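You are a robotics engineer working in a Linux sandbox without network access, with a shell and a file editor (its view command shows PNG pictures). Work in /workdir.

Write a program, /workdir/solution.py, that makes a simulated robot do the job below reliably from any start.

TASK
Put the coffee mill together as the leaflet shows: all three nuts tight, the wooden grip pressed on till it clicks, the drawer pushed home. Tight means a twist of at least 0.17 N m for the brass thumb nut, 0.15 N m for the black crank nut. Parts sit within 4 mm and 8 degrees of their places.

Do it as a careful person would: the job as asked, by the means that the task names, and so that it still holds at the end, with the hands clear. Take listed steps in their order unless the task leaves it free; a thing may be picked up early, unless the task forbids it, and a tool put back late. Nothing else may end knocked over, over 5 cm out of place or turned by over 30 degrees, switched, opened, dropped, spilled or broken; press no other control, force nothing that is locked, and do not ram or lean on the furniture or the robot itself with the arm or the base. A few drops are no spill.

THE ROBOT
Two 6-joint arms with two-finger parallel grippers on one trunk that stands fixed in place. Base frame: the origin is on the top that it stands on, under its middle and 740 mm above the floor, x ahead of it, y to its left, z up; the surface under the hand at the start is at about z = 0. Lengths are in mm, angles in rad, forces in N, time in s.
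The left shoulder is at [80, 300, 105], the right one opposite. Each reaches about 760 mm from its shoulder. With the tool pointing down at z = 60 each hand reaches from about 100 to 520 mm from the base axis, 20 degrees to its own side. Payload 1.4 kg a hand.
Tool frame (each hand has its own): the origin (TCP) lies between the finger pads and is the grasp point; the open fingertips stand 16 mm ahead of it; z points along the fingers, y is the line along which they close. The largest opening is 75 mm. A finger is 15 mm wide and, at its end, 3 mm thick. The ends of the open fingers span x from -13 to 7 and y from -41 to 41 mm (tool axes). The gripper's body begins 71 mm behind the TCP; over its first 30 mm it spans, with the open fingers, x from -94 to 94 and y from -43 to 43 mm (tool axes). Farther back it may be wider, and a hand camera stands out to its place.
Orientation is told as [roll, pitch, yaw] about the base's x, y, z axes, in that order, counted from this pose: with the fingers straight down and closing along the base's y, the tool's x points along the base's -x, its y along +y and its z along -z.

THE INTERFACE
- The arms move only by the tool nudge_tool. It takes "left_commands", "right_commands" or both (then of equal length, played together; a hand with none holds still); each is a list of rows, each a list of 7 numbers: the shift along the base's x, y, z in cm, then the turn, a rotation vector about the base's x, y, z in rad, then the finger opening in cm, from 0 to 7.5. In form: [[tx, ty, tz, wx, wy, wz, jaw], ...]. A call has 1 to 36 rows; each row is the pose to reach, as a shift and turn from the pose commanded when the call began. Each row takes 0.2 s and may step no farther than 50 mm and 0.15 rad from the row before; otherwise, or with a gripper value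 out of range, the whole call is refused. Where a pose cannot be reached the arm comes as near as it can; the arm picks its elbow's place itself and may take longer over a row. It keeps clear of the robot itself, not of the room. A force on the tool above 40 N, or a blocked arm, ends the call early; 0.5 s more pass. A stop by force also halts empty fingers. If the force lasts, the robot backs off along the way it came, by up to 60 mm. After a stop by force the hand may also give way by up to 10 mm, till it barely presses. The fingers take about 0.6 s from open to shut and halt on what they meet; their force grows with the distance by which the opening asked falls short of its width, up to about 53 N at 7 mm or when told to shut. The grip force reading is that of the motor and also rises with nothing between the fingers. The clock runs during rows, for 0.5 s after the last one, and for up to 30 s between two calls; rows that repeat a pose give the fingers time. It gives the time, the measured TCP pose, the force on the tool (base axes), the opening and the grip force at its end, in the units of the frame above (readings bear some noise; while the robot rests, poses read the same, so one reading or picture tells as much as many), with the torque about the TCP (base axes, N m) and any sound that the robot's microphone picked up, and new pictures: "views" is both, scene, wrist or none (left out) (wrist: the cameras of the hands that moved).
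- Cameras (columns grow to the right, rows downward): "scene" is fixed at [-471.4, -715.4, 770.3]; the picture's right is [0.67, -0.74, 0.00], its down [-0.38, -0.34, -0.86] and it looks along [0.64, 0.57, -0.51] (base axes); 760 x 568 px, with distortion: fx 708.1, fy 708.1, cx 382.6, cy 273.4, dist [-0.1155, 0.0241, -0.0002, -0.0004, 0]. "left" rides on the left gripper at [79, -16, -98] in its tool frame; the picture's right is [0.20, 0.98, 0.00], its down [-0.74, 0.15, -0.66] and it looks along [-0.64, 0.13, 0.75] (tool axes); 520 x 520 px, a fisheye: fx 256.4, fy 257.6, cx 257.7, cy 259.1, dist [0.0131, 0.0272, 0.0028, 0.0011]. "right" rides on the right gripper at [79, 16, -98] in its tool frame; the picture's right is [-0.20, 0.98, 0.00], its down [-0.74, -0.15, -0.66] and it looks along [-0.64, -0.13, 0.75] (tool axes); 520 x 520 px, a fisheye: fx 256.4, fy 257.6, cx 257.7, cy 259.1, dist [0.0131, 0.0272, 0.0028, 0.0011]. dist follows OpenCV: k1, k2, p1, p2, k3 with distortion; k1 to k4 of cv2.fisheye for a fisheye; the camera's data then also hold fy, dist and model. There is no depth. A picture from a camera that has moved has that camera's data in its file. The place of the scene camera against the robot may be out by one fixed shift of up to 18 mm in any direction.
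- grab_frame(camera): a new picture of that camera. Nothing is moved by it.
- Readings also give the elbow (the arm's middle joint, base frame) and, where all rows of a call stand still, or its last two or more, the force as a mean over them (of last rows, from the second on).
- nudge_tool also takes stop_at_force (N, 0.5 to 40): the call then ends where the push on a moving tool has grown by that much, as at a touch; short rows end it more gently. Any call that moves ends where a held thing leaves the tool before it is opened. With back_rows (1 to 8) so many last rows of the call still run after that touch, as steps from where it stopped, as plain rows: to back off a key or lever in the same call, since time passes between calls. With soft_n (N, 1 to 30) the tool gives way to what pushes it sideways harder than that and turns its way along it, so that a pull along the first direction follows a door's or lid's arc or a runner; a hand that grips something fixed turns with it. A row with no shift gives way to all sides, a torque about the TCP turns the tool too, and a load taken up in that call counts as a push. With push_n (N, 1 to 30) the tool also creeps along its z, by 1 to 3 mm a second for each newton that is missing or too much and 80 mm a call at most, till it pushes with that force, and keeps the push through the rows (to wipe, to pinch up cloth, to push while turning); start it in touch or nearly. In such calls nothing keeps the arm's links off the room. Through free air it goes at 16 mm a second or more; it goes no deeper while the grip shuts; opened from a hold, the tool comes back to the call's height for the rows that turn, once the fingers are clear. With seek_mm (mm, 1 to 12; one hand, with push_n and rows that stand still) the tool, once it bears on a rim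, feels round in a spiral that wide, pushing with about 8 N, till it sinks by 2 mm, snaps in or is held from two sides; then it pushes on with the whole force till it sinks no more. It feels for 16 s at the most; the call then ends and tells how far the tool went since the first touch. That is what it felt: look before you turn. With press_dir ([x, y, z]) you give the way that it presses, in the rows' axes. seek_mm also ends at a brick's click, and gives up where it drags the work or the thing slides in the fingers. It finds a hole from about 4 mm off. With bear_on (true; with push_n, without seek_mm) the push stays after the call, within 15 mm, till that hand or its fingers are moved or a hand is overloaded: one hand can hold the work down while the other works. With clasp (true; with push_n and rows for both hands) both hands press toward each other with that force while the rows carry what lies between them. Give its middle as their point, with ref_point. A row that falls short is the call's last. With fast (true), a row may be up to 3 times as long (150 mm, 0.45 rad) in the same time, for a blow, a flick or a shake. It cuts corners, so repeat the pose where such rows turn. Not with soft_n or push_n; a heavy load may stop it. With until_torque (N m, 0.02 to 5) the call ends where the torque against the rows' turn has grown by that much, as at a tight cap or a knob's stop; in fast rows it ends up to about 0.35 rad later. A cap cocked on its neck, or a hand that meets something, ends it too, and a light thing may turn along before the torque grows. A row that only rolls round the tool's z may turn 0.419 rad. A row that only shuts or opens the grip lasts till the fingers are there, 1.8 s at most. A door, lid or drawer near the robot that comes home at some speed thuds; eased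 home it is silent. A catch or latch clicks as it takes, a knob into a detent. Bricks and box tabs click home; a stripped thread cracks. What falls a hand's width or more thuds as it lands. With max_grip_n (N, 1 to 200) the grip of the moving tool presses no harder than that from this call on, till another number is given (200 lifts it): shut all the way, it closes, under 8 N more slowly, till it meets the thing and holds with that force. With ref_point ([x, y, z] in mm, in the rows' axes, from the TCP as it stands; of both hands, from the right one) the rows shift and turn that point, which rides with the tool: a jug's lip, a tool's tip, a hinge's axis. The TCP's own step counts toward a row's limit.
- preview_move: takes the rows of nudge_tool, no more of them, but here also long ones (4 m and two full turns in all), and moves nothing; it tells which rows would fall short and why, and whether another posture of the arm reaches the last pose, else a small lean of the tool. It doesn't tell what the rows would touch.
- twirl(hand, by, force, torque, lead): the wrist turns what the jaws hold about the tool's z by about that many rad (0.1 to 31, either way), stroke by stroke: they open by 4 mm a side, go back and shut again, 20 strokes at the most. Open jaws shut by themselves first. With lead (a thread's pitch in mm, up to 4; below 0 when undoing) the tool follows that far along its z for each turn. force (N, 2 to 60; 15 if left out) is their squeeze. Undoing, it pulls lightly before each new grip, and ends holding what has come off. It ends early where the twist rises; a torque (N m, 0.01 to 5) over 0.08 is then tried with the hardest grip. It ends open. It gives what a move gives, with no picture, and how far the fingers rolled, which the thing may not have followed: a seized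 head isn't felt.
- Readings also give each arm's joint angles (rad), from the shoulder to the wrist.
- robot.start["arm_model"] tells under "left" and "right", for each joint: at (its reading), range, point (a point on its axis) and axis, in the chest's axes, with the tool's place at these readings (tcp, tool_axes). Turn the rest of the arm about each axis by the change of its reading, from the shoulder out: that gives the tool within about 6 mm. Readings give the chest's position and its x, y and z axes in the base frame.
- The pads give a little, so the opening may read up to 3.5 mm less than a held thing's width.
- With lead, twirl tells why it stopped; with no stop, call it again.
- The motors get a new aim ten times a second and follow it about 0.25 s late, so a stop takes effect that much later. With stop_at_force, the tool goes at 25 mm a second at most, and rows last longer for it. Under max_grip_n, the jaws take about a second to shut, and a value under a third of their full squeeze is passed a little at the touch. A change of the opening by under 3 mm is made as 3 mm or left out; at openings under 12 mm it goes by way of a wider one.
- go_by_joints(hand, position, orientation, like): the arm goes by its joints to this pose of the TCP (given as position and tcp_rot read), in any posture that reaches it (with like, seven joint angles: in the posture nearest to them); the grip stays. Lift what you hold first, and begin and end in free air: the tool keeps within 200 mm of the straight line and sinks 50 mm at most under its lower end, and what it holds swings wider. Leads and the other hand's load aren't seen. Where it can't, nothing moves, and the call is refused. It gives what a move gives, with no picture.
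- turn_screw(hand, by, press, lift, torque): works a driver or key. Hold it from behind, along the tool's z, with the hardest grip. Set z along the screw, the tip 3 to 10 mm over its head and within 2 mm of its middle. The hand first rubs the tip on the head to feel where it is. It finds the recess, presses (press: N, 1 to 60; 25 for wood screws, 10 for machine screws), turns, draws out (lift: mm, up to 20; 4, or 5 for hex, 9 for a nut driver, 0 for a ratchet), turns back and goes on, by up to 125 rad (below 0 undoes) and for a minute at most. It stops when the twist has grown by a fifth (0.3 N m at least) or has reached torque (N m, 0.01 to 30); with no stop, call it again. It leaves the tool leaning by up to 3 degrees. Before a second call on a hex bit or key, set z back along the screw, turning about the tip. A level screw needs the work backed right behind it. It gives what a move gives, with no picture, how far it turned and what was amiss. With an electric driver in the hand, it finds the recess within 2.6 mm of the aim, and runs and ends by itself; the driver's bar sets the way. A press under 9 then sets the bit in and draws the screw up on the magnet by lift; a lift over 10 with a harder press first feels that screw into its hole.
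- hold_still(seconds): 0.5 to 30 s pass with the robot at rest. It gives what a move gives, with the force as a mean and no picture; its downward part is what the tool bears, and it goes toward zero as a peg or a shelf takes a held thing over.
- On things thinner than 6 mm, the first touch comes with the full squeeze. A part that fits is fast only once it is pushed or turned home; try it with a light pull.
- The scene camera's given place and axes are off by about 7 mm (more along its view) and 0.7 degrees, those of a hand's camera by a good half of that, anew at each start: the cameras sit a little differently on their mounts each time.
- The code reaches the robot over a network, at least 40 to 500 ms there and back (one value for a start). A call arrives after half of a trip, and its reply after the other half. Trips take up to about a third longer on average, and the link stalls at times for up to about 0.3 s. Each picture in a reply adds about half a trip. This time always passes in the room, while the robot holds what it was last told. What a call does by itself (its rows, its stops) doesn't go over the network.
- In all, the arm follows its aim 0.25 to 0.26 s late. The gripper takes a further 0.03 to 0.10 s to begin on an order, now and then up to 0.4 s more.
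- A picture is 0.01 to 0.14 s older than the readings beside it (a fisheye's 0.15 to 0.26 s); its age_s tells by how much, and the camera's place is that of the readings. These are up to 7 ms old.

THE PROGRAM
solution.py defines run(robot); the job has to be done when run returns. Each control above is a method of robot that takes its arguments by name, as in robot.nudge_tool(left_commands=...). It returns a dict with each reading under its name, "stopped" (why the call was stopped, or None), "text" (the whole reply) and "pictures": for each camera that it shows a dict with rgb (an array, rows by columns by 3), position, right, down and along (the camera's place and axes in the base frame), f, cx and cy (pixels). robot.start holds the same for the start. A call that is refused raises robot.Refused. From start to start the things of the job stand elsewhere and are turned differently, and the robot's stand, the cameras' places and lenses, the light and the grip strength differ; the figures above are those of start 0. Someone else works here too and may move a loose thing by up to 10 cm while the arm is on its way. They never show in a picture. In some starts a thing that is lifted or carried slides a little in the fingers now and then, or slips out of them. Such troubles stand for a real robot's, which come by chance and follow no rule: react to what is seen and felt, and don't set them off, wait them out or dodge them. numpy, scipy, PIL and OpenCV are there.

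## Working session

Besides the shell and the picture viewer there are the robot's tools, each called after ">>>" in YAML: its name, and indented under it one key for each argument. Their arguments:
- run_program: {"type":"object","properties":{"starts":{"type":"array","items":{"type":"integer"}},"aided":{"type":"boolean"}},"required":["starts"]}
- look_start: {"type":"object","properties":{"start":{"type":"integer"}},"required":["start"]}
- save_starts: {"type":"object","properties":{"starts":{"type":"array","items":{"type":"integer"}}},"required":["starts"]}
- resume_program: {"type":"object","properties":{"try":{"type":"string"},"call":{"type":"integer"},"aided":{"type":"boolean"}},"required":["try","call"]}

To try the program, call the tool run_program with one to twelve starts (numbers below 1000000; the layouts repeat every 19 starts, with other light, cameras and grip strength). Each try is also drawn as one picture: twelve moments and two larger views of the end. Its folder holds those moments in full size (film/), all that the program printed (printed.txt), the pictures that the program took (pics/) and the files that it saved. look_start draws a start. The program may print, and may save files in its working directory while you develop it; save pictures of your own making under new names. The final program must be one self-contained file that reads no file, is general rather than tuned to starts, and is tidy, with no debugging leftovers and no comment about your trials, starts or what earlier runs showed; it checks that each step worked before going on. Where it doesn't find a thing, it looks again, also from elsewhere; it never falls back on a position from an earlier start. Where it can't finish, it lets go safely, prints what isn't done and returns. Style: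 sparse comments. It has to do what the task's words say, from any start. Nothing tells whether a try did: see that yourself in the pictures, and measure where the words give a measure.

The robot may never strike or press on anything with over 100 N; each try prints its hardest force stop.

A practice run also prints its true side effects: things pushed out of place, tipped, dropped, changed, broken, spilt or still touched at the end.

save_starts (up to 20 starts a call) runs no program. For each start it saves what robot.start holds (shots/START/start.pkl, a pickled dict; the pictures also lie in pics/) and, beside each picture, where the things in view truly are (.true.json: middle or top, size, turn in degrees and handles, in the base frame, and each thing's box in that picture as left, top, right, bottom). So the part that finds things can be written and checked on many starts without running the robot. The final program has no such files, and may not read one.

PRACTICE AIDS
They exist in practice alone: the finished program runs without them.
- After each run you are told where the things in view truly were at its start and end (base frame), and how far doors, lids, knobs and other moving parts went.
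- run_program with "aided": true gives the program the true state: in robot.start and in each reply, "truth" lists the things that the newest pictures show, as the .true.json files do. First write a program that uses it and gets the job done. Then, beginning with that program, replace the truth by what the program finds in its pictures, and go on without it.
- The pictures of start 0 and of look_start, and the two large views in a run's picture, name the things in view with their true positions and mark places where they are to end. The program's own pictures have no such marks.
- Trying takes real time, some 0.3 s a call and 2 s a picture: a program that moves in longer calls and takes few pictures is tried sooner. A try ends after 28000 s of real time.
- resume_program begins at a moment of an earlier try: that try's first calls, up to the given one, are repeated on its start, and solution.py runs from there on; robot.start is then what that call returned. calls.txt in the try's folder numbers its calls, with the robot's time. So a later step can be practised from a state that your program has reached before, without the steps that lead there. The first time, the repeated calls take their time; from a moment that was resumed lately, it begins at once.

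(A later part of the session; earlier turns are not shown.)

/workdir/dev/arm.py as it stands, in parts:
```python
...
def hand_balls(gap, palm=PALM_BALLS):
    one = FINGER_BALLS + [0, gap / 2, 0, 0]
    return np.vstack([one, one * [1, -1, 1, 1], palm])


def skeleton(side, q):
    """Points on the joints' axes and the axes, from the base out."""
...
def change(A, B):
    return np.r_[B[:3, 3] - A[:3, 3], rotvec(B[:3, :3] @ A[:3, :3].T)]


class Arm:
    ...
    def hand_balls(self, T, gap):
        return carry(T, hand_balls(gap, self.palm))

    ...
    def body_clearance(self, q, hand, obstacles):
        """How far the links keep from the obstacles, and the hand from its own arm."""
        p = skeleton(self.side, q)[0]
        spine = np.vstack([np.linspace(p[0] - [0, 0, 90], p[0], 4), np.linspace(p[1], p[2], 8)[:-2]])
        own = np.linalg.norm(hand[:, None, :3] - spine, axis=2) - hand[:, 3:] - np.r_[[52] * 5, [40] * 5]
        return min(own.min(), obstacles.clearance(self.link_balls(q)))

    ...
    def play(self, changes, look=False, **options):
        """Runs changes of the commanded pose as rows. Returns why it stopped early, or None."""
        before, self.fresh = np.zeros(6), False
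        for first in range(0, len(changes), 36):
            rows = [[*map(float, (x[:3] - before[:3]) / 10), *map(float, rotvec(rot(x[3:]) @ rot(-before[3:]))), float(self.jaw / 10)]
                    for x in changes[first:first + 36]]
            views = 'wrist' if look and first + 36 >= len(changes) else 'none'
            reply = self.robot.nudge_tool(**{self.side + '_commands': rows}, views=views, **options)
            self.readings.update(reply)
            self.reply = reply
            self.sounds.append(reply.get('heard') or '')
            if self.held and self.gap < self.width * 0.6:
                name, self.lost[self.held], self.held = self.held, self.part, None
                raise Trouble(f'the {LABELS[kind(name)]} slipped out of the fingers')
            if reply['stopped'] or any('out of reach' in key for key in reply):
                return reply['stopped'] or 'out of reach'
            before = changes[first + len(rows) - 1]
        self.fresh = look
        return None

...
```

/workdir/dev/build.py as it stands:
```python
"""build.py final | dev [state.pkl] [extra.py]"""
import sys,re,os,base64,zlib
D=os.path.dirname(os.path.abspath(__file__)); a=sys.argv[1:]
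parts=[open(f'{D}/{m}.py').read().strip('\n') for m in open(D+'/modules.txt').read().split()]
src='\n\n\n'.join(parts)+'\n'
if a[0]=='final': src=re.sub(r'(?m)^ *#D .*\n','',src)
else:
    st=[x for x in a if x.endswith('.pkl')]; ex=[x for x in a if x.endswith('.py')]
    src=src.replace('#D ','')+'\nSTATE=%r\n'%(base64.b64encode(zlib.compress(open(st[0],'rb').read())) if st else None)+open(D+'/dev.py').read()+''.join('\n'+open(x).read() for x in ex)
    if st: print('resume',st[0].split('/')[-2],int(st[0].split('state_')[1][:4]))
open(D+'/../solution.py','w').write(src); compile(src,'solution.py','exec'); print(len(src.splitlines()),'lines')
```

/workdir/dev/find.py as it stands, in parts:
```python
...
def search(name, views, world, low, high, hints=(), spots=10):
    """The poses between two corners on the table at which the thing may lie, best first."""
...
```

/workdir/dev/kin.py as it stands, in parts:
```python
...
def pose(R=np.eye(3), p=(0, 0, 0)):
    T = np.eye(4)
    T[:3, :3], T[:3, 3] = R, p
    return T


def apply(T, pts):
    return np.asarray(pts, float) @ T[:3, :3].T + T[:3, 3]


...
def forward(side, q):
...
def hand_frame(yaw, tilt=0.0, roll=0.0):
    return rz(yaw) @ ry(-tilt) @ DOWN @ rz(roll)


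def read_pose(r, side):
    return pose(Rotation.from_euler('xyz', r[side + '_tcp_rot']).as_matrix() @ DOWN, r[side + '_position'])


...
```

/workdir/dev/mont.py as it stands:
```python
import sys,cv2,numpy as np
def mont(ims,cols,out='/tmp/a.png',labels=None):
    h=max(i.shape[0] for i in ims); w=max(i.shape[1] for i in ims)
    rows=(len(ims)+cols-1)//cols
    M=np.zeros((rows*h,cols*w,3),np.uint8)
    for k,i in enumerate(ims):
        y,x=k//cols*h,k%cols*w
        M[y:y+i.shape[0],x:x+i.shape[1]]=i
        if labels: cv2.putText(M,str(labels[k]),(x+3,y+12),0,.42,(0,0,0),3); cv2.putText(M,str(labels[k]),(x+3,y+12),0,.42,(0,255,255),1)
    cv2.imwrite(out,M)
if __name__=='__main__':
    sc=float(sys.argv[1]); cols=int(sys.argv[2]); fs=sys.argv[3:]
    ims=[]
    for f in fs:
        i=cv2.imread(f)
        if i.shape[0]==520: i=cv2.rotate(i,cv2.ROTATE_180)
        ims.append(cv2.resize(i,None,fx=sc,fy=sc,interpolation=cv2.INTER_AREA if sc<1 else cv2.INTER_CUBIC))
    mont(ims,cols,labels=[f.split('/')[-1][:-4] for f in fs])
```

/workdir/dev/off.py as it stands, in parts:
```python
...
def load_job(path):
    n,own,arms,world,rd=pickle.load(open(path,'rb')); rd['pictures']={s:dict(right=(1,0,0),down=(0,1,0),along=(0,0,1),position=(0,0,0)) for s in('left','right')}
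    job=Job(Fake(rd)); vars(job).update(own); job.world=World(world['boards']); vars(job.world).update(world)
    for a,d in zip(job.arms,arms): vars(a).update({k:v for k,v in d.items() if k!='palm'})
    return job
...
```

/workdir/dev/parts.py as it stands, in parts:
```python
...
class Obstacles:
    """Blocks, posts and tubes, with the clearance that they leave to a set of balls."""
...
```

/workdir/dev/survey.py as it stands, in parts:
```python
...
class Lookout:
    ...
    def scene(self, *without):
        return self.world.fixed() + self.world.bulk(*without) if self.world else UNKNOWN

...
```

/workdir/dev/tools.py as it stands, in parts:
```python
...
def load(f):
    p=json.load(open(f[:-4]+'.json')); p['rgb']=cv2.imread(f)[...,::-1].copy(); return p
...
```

```bash
cd /workdir/runs/032_start3 && grep -E "^(76[0-9]|77[0-2]|797|798|799|800|807|808|815|817|837|839|840|847|848) " trace.txt | cut -c1-420 | sed 's/nudge_tool//; s/the commanded pose.*//'
```

```text
760  left (2, [0.14, 0.49, -0.34, 0.02, -0.03, 0.0, 0.0]) {'views': 'wrist'} [92.6, 72.1, 57.0] [0.1, 0.0, -0.3] [-0.05, 0.04, -0.06] 11.6 None {}
761  right (2, [0.0, 0.0, 0.0, 0.0, 0.0, 0.0, 7.5]) {'views': 'wrist'} [249.2, -59.2, 97.4] [-0.3, -0.3, 0.4] [-0.05, 0.03, -0.04] 75.1 None {}
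762  left (3, [0.7, -0.31, -0.19, -0.01, -0.02, -0.01, 0.0]) {'views': 'wrist'} [94.2, 72.8, 54.8] [-1.8, 2.7, -0.7] [0.01, 0.08, -0.03] 11.6 None {}
763  right (2, [0.0, 0.0, 0.0, 0.0, 0.0, 0.0, 7.5]) {'views': 'wrist'} [249.2, -59.2, 97.4] [-0.1, -0.8, -0.2] [-0.01, 0.02, 0.0] 75.1 None {}
764  left (3, [0.71, -0.36, 0.21, -0.02, -0.03, -0.01, 0.0]) {'views': 'wrist'} [95.8, 72.7, 55.9] [-4.4, -0.7, -0.5] [-0.01, 0.03, -0.02] 11.6 None {}
765  right (2, [0.0, 0.0, 0.0, 0.0, 0.0, 0.0, 7.5]) {'views': 'wrist'} [249.2, -59.2, 97.5] [-0.7, -0.1, -0.2] [-0.06, -0.02, -0.03] 75.1 None {}
766  left (3, [0.66, -0.04, -0.26, 0.0, -0.03, -0.01, 0.0]) {'views': 'wrist'} [96.1, 73.4, 54.4] [-4.9, 3.8, 3.0] [-0.06, -0.07, -0.01] 11.6 None {}
767  right (2, [0.0, 0.0, 0.0, 0.0, 0.0, 0.0, 7.5]) {'views': 'wrist'} [249.2, -59.1, 97.5] [0.0, 0.1, 0.0] [-0.05, 0.04, -0.06] 75.1 None {}
768  left (3, [0.7, -0.19, 0.01, -0.01, -0.04, 0.0, 0.0]) {'views': 'wrist'} [96.7, 73.7, 54.0] [-10.1, 1.7, 4.5] [0.2, -0.14, -0.09] 11.6 None {}
769  right (2, [0.0, 0.0, 0.0, 0.0, 0.0, 0.0, 7.5]) {'views': 'wrist'} [248.7, -58.8, 97.4] [-0.2, -1.4, 1.4] [-0.02, 0.05, -0.01] 75.1 None {}
770  left (8, [2.16, -0.36, 0.02, -0.0, -0.04, 0.0, 0.0]) {'views': 'wrist', 'stop_at_force': 13} [96.6, 73.0, 56.2] [-3.7, -1.5, 4.6] [-0.11, -0.38, -0.18] 11.9 stopped in row 8 (left hand): the force on the tool changed by as much as was asked; 
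771  left (2, [0.0, 0.0, 0.0, 0.0, 0.0, 0.0, 0.0]) {'views': 'wrist'} [96.5, 73.0, 56.3] [-3.0, -1.2, 3.7] [-0.07, -0.36, -0.15] 11.9 None {}
772  right (2, [0.0, 0.0, 0.0, 0.0, 0.0, 0.0, 7.5]) {'views': 'wrist'} [248.7, -58.9, 97.3] [-0.8, -0.5, -0.5] [0.0, 0.01, 0.02] 75.1 None {}
797  left (15, [-7.21, 6.29, -5.67, -0.75, -0.22, 0.91, 0.0]) {'views': 'wrist'} [99.3, 74.2, 83.2] [0.4, -1.6, 1.5] [0.08, 0.02, -0.03] 0.0 None {}
798  left (5, [0.12, -0.22, -3.67, 0.0, -0.01, 0.03, 0.0]) {'views': 'none'} [100.1, 73.2, 46.6] [0.8, 0.7, 0.3] [0.11, 0.07, -0.05] 0.0 None {}
799  left (21, [6.51, -0.36, 0.37, -0.0, -0.03, -0.01, 0.0]) {'views': 'none', 'stop_at_force': 16} [119.7, 65.1, 49.7] [-6.2, -2.6, 3.5] [0.33, 0.18, 0.85] 0.0 None {'left hand out of reach, approached as far as the arm can': "row 9 (row 9: the arm would meet the robot's body; short by 4.0 mm and 0.0 rad)"}
800  left (4, [-0.98, 0.71, -0.13, 0.05, -0.03, -0.02, 0.0]) {'views': 'wrist'} [120.0, 65.1, 49.7] [-5.1, -3.5, 3.0] [0.35, 0.19, 0.66] 0.0 None {'left hand out of reach, approached as far as the arm can': "row 1 (row 1: the arm would meet the robot's body; short by 4.0 mm and 0.017 rad)"}
807  left (16, [4.88, -0.6, 0.39, -0.03, -0.05, 0.02, 0.0]) {'views': 'none', 'stop_at_force': 16} [116.5, 74.0, 47.5] [-10.7, 2.0, 32.3] [3.78, 2.12, 1.08] 0.0 None {'left hand out of reach, approached as far as the arm can': "row 2 (row 2: the arm would meet the robot's body; short by 4.0 mm and 0.0 rad)"}
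808  left (4, [-1.03, -0.24, 0.14, -0.03, -0.03, 0.05, 0.0]) {'views': 'wrist'} [111.7, 67.3, 54.0] [-3.0, -2.3, 15.6] [1.92, 1.03, 0.49] 0.0 stopped in row 4 (left hand): the force on the tool passed its limit at 45 N (the readings are from after the stop) (hand on the robot's body); 
815  left (20, [6.39, -0.54, 0.24, -0.03, -0.03, 0.02, 0.0]) {'views': 'none', 'stop_at_force': 16} [102.0, 68.3, 49.5] [1.2, 1.0, -2.0] [-0.06, -0.03, 0.12] 0.0 stopped in row 3 (left hand): the force on the tool changed by as much as was asked (hand on the robot's body); 
817  left (24, [7.85, -0.58, 0.59, -0.02, -0.05, 0.0, 0.0]) {'views': 'none', 'stop_at_force': 16} [110.2, 73.5, 49.1] [-5.7, -3.4, 2.7] [0.26, 0.08, 0.67] 0.0 None {'left hand out of reach, approached as far as the arm can': "row 7 (row 7: the arm would meet the robot's body; short by 4.0 mm and 0.0 rad)", 'stops so far': '1, the hardest at 45 N'}
837  left (14, [4.27, -0.45, 0.07, -0.02, -0.03, 0.01, 0.0]) {'views': 'none', 'stop_at_force': 16} [120.6, 66.9, 54.9] [-3.5, -0.6, 17.5] [2.23, 1.32, 0.56] 0.0 stopped in row 3 (left hand): the force on the tool changed by as much as was asked (hand on the robot's body); 
839  left (16, [5.52, 0.18, -0.49, -0.01, 0.01, 0.06, 0.0]) {'views': 'none', 'stop_at_force': 16} [122.8, 71.3, 53.4] [-9.1, -3.3, 31.6] [3.77, 2.33, 1.15] 0.0 None {'left hand out of reach, approached as far as the arm can': "row 4 (row 4: the arm would meet the robot's body; short by 4.0 mm and 0.0 rad)", 'stops so far': '1, the hardest at 45 N'}
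840  left (4, [-1.2, 0.4, -1.2, 0.01, 0.04, 0.0, 0.0]) {'views': 'wrist'} [119.4, 66.4, 57.3] [-3.8, -1.6, 17.3] [2.19, 1.36, 0.57] 0.0 stopped in row 3 (left hand): the force on the tool passed its limit at 49 N (the readings are from after the stop) (hand on the robot's body); 
847  left (15, [4.53, 0.2, 0.26, 0.03, -0.05, -0.01, 0.0]) {'views': 'none', 'stop_at_force': 16} [127.1, 60.1, 51.9] [-4.4, -1.7, 2.5] [0.26, 0.15, 0.54] 0.0 None {'left hand out of reach, approached as far as the arm can': "row 3 (row 3: the arm would meet the robot's body; short by 4.0 mm and 0.0 rad)", 'stops so far': '2, the hardest at 49 N'}
848  left (4, [-0.97, 1.07, -0.28, 0.06, -0.03, -0.01, 0.0]) {'views': 'wrist'} [127.1, 60.1, 51.9] [-4.2, -0.7, 0.0] [0.14, 0.03, 0.53] 0.0 None {'left hand out of reach, approached as far as the arm can': "row 1 (row 1: the arm would meet the robot's body; short by 5.0 mm and 0.017 rad)", 'stops so far': '2, the hardest at 49 N'}
```

View /workdir/runs/032_start3/film.png

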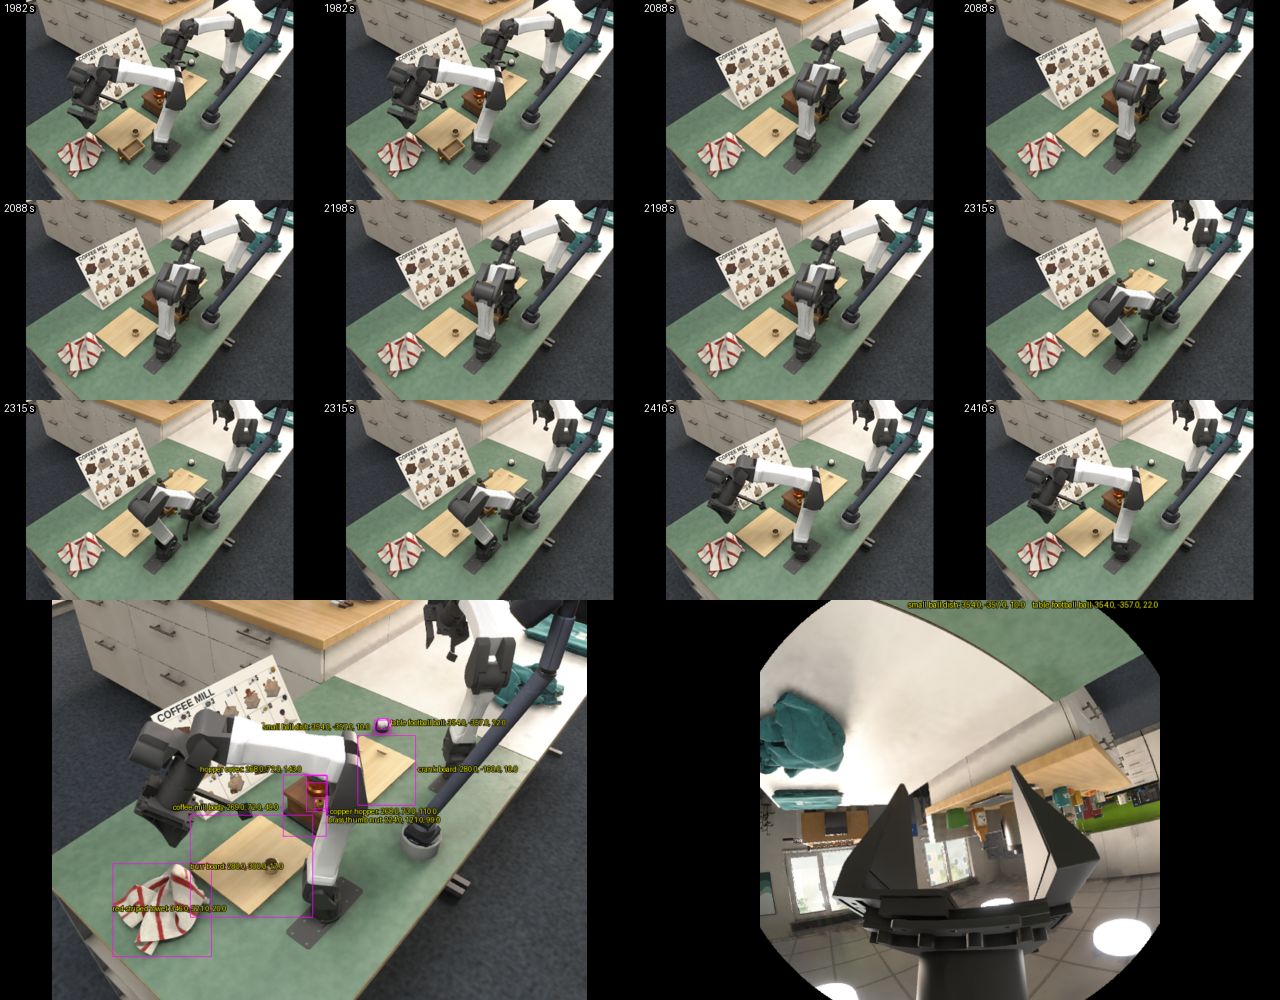

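```bash
cd /workdir/dev && cat > x4.py <<'E'
def _run(robot):
    import re
    T0 = read_pose(robot.start, 'left')
    def row(T, jaw=0):
        x = change(T0, T); return [*map(float, x[:3] / 10), *map(float, x[3:]), jaw]
    out = open('probe.txt', 'w')
    for y in (170, 140, 110, 80, 50, 20, 0, -60, -120):
        line = []
        for x in range(-60, 161, 20):
            yaw = np.arctan2(y - 300, x - 60)
            R = hand_frame(yaw, 0.0 if y > 0 else 0.3)
            mid = pose(hand_frame(-0.8, 0.2), (250, 100, 170))
            rows = [row(mid), row(pose(R, (max(x, 150), y, 150))), row(pose(R, (x, y, 150))), row(pose(R, (x, y, 18)))]
            r = robot.preview_move(left_commands=rows)
            print(x, y, r['text'].replace('\n', ' | '), file=out, flush=True)
E
python build.py dev x4.py
```

```text
2495 lines
```

>>> run_program:
  starts: [3]
  aided: true

```text
start 3: the program crashed; ended at 12 s after 108 calls; force stops 0; side effects: none; picture: runs/033_start3/film.png
truly, at the start (base frame, mm): coffee mill body middle [269.0, 71.0, 49.0], turned -93.0 degrees; ring burr middle [225.0, 187.0, 16.0], turned 28.0 degrees; burr spindle middle [230.0, 295.0, 64.0], turned -90.0 degrees; copper hopper middle [360.0, 247.0, 34.0], turned 150.0 degrees; spindle bush middle [185.0, -182.0, 17.0], turned -90.0 degrees; hopper cover middle [277.0, -110.0, 15.0], turned -90.0 degrees; mill crank middle [340.0, -177.0, 23.0], turned -90.0 degrees; brass washer middle [280.0, -245.0, 18.0], turned -90.0 degrees; grounds drawer middle [172.0, 389.0, 30.0], turned 175.0 degrees; brass thumb nut middle [342.0, -51.0, 18.0], turned -25.0 degrees; brass thumb nut middle [227.0, -184.0, 18.0], turned 37.0 degrees; black crank nut middle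 [282.0, -46.0, 20.0], turned -9.0 degrees; wooden crank grip middle [406.0, -174.0, 13.0], turned -83.0 degrees; table football ball middle [354.0, -357.0, 22.0], turned 106.0 degrees; small ball dish middle [354.0, -357.0, 10.0], turned -74.0 degrees; burr board middle [280.0, 300.0, 17.0], turned -90.0 degrees
truly, at the end (base frame, mm): coffee mill body middle [269.0, 71.0, 49.0], turned -93.0 degrees; ring burr middle [225.0, 187.0, 16.0], turned 28.0 degrees; burr spindle middle [230.0, 295.0, 64.0], turned -90.0 degrees; copper hopper middle [360.0, 247.0, 34.0], turned 150.0 degrees; spindle bush middle [185.0, -182.0, 17.0], turned -90.0 degrees; hopper cover middle [277.0, -110.0, 15.0], turned -90.0 degrees; mill crank middle [340.0, -177.0, 23.0], turned -90.0 degrees; brass washer middle [280.0, -245.0, 18.0], turned -90.0 degrees; grounds drawer middle [172.0, 389.0, 30.0], turned 175.0 degrees; brass thumb nut middle [342.0, -51.0, 18.0], turned -25.0 degrees; brass thumb nut middle [227.0, -184.0, 18.0], turned 37.0 degrees; black crank nut middle [282.0, -46.0, 20.0], turned -9.0 degrees; wooden crank grip middle [406.0, -174.0, 13.0], turned -83.0 degrees; table football ball middle [354.0, -357.0, 22.0], turned 106.0 degrees; small ball dish middle [354.0, -357.0, 10.0], turned -74.0 degrees; burr board middle [280.0, 300.0, 17.0], turned -90.0 degrees
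0 calls; []
Traceback (most recent call last):
  File "solution.py", line 2473, in run
    try: _run(robot); print(_calls[0], 'calls;', _troubles); checkpoint(_job[0], 'end')
                                                                        ~~~~^^^
IndexError: list index out of range

During handling of the above exception, another exception occurred:

Traceback (most recent call last):
  File "solution.py", line 2475, in run
    note(traceback.format_exc()); checkpoint(_job[0], 'crash'); print(''.join(traceback.format_exc().splitlines(True)[-6:]))
                                             ~~~~^^^
IndexError: list index out of range
```

```bash
cd /workdir/runs/033_start3 && sed -n '1,12p' probe.txt | cut -c1-420
```

```text
-60 170 every row is in reach
-40 170 every row is in reach
-20 170 left hand would fall short: row 4 (row 4: the arm would meet the robot's body; short by 31.0 mm and 0.0 rad; no clear posture reaches the last pose from here; it does with the tool turned by [0.227, -0.14, 0.0] rad about the base axes)
0 170 left hand would fall short: row 4 (row 4: the arm would meet the robot's body; short by 46.0 mm and 0.0 rad; no clear posture reaches the last pose from here; it does with the tool turned by [0.087, -0.244, 0.0] rad about the base axes)
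20 170 left hand would fall short: row 4 (row 4: the arm would meet the robot's body; short by 52.0 mm and 0.0 rad; no clear posture reaches the last pose from here; it does with the tool turned by [0.122, -0.227, 0.0] rad about the base axes)
40 170 left hand would fall short: row 4 (row 4: the arm would meet the robot's body; short by 58.0 mm and 0.0 rad; no clear posture reaches the last pose from here; it does with the tool turned by [0.419, 0.314, 0.0] rad about the base axes)
60 170 left hand would fall short: row 4 (row 4: the arm would meet the robot's body; short by 59.0 mm and 0.0 rad; no clear posture reaches the last pose from here; it does with the tool turned by [0.367, 0.367, 0.0] rad about the base axes)
80 170 left hand would fall short: row 4 (row 4: the arm would meet the robot's body; short by 56.0 mm and 0.0 rad; no clear posture reaches the last pose from here; it does with the tool turned by [0.209, -0.157, 0.0] rad about the base axes)
100 170 left hand would fall short: row 4 (row 4: the arm would meet the robot's body; short by 52.0 mm and 0.0 rad; no clear posture reaches the last pose from here; it does with the tool turned by [0.244, 0.07, 0.0] rad about the base axes)
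120 170 left hand would fall short: row 4 (row 4: the arm would meet the robot's body; short by 46.0 mm and 0.0 rad; no clear posture reaches the last pose from here; it does with the tool turned by [0.244, 0.105, 0.0] rad about the base axes)
140 170 left hand would fall short: row 4 (row 4: the arm would meet the robot's body; short by 33.0 mm and 0.0 rad; no clear posture reaches the last pose from here; it does with the tool turned by [0.052, 0.262, 0.0] rad about the base axes)
160 170 every row is in reach
```

```bash
cd /workdir/runs/033_start3 && python - <<'E'
import re
d={}
for l in open('probe.txt'):
    x,y=map(int,l.split()[:2]); m=re.search(r'row (\d): ([^;]*); short by ([\d.]+)',l)
    d.setdefault(y,[]).append('   .   ' if not m else '%s%s%4d '%(m[1],'B' if 'body' in m[2] else 'J' if 'joint' in m[2] else '?',float(m[3])))
print('    ',*['%5d  '%x for x in range(-60,161,20)])
for y,r in d.items(): print('%4d'%y,*r)
E
cd /workdir/dev; cat > /tmp/t.py <<'E'
from off import *
mv=pickle.load(open('../runs/032_start3/moves.pkl','rb'))
job=load_job('../runs/032_start3/state_0796_drawerin.pkl'); arm=job.arms[1]
for m in mv:
    if m[0] in (798,799,807,815,817,837,839,847):
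        q=m[4]; T=forward('left',q); b=arm.hand_balls(T,0); k=np.argmin(b[-30:,2]-b[-30:,3])
        print(m[0],q,'cam',apply(T,(79,-16,-98)),'wrist',skeleton('left',q)[0][3:].round().tolist(),'low ball',b[-30:][k],'body',round(arm.body_clearance(q,b,Obstacles(job.scene()))))
E
./py /tmp/t.py
```

```text
       -60     -40     -20       0      20      40      60      80     100     120     140     160  
 170    .       .    4B  31  4B  46  4B  52  4B  58  4B  59  4B  56  4B  52  4B  46  4B  33     .   
 140 3B  59  3B  39  3B  21  4B 128  4B  67  4B  12  4B  17  4B  12     .       .       .       .   
 110 3B  80  3B  57  3B  32  3B   8  4B  65  4B  32  4B  52  4B  23     .       .       .       .   
  80 3B 111  3B  99  3B  84  3B  64  3B  41  3B  14  4B  89  4B  33     .       .       .       .   
  50 3B 138  3B 113  3B  86  3B  59  3B  34  3B   9  4B  86  4B  48     .       .       .       .   
  20 3B 120  3B  96  3B  73  3B  50  3B  27  3B   6  4B 102  4B  54  4B  10     .       .       .   
   0 3B 107  3B  87  3B  68  3B  49  3B  27  3B   8  4B 103  4B  59  4B  19     .       .       .   
 -60 3B  85  3B  58  4B  91  4B  44  4B  40  4B  41  4B  25     .       .       .       .       .   
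-120 3B  36  3B  19  3B   5  4B 102  4B  61  4B  21  4B   4     .       .       .       .       .   
798 [-1.77 -0.45  2.61  0.47 -0.65 -0.45] cam [ 19.94 170.93  57.74] wrist [[32.0, 161.0, 256.0], [24.0, 126.0, 192.0]] low ball [ 15.   177.81  60.62  24.  ] body 40
799 [-1.65 -0.49  2.64  0.37 -0.59 -0.37] cam [ 36.49 160.62  56.99] wrist [[49.0, 167.0, 254.0], [46.0, 124.0, 193.0]] low ball [ 31.39 167.49  59.58  24.  ] body 40
807 [-1.65 -0.49  2.63  0.43 -0.53 -0.3 ] cam [ 40.6  174.49  63.04] wrist [[50.0, 166.0, 258.0], [47.0, 126.0, 196.0]] low ball [ 36.02 181.49  66.21  24.  ] body 32
815 [-1.74 -0.47  2.61  0.44 -0.61 -0.41] cam [ 23.86 167.67  60.47] wrist [[36.0, 163.0, 258.0], [30.0, 124.0, 195.0]] low ball [ 19.1  174.68  63.33  24.  ] body 40
817 [-1.72 -0.47  2.62  0.46 -0.64 -0.44] cam [ 26.35 168.26  58.55] wrist [[39.0, 164.0, 257.0], [33.0, 126.0, 194.0]] low ball [ 21.16 175.01  61.31  24.  ] body 40
837 [-1.63 -0.51  2.62  0.4  -0.53 -0.28] cam [ 44.2  167.65  65.62] wrist [[52.0, 169.0, 260.0], [50.0, 125.0, 201.0]] low ball [ 39.58 174.75  68.46  24.  ] body 37
839 [-1.67 -0.48  2.62  0.42 -0.62 -0.32] cam [ 42.62 169.25  62.3 ] wrist [[46.0, 164.0, 258.0], [42.0, 123.0, 196.0]] low ball [ 37.61 176.13  65.05  24.  ] body 37
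847 [-1.61 -0.49  2.64  0.32 -0.56 -0.32] cam [ 45.24 156.87  57.73] wrist [[55.0, 167.0, 253.0], [53.0, 121.0, 195.0]] low ball [ 40.22 163.85  60.22  24.  ] body 40
```

```bash
cd /workdir/runs/032_start3 && ls film | head -20; python - <<'E'
import cv2,glob,numpy as np
f=sorted(glob.glob('film/*'))
ims=[cv2.imread(x) for x in f]; print([i.shape for i in ims][:3])
a=cv2.resize(ims[8][180:500,230:560],None,fx=2,fy=2,interpolation=cv2.INTER_CUBIC); b=cv2.resize(ims[11][150:470,100:430],None,fx=2,fy=2,interpolation=cv2.INTER_CUBIC)
cv2.imwrite('/tmp/a.png',(255*(np.hstack([a,b])/255)**.65).astype(np.uint8))
E
```

```text
00_1982s.png
01_1982s.png
02_2088s.png
03_2088s.png
04_2088s.png
05_2198s.png
06_2198s.png
07_2315s.png
08_2315s.png
09_2315s.png
10_2416s.png
11_2416s.png
[(400, 640, 3), (400, 640, 3), (400, 640, 3)]Traceback (most recent call last):
  File "<stdin>", line 5, in <module>
    return _nx.concatenate(arrs, 1, dtype=dtype, casting=casting)
           ~~~~~~~~~~~~~~~^^^^^^^^^^^^^^^^^^^^^^^^^^^^^^^^^^^^^^^
ValueError: all the input array dimensions except for the concatenation axis must match exactly, but along dimension 0, the array at index 0 has size 440 and the array at index 1 has size 500
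```

View /tmp/a.png

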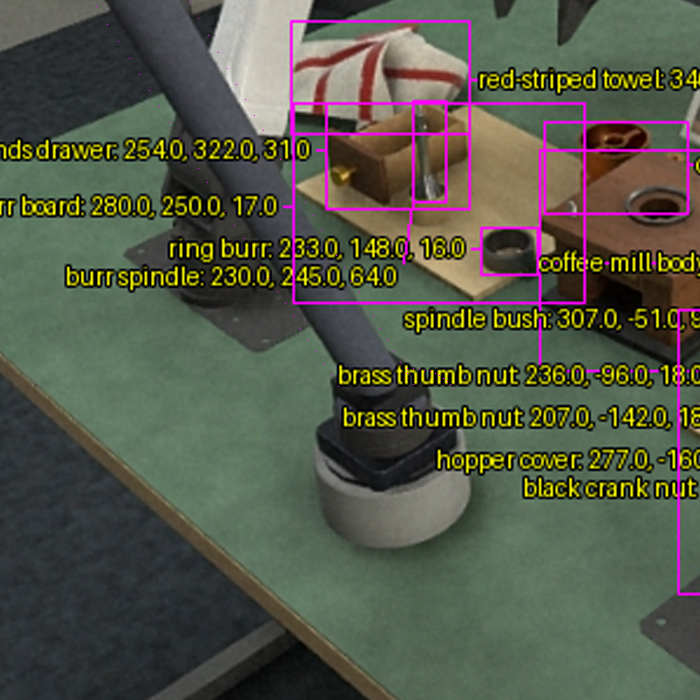

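```bash
cd /workdir/runs/032_start3 && python - <<'E'
import cv2,glob,numpy as np
f=sorted(glob.glob('film/*'))
ims=[cv2.imread(x) for x in f]
a=cv2.resize(ims[8][120:350,260:490],None,fx=2.6,fy=2.6,interpolation=cv2.INTER_CUBIC); b=cv2.resize(ims[11][90:320,100:330],None,fx=2.6,fy=2.6,interpolation=cv2.INTER_CUBIC)
cv2.imwrite('/tmp/a.png',(255*(np.hstack([a,b])/255)**.65).astype(np.uint8))
E
```

```text
(no output)
```

View /tmp/a.png

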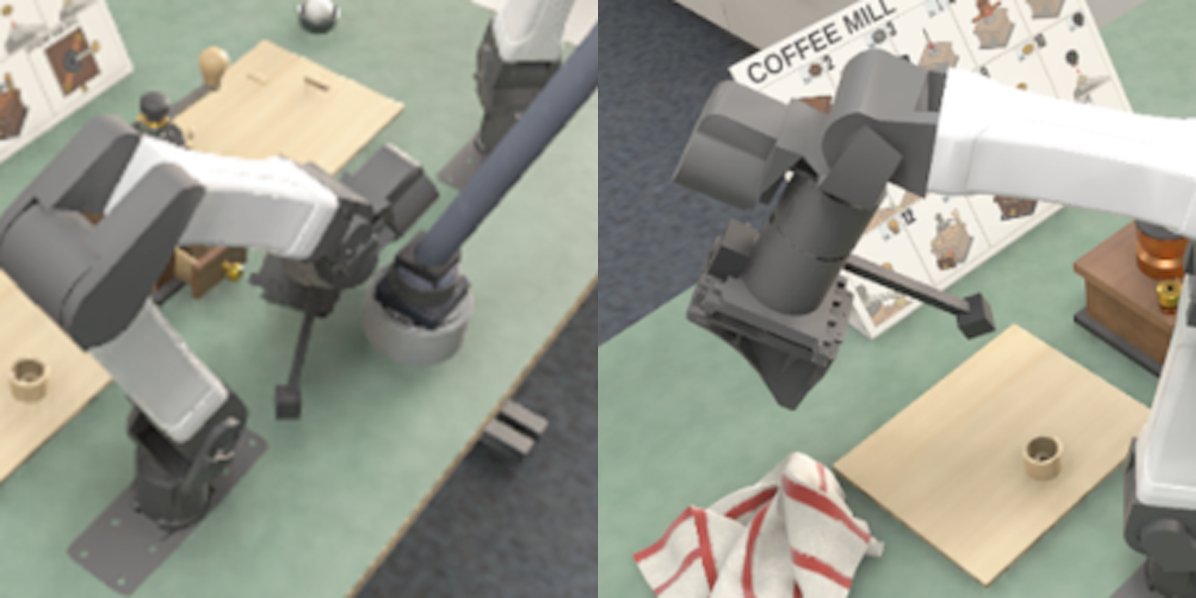

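```bash
cd /workdir/dev; cat modules.txt; wc -l *.py | tail -80
```

```text
kin cam solids view parts arm calib find world plan survey handle job
   325 arm.py
    57 ba.py
    11 build.py
   108 calib.py
    37 cam.py
    62 dev.py
     9 ed.py
    25 ex4.py
    31 fb.py
   210 find.py
   150 handle.py
   493 job.py
   112 kin.py
    18 mont.py
    44 off.py
   133 parts.py
   158 plan.py
    16 plot.py
    52 shp.py
   147 solids.py
   291 survey.py
    10 t1.py
     6 t10.py
     6 t10b.py
    10 t11.py
     9 t12.py
    15 t13.py
    24 t14.py
     7 t15.py
    16 t16.py
     9 t17.py
    10 t18.py
     7 t19.py
    28 t2.py
    17 t20.py
    10 t21.py
    29 t22.py
    52 t3.py
    13 t4.py
    13 t5.py
    20 t6.py
    22 t7.py
     9 t8.py
    22 t9.py
    36 tools.py
   157 view.py
    53 wb.py
    22 wb2.py
    70 world.py
     4 x1.py
    14 x2.py
    20 x3.py
    15 x4.py
  3244 total
```

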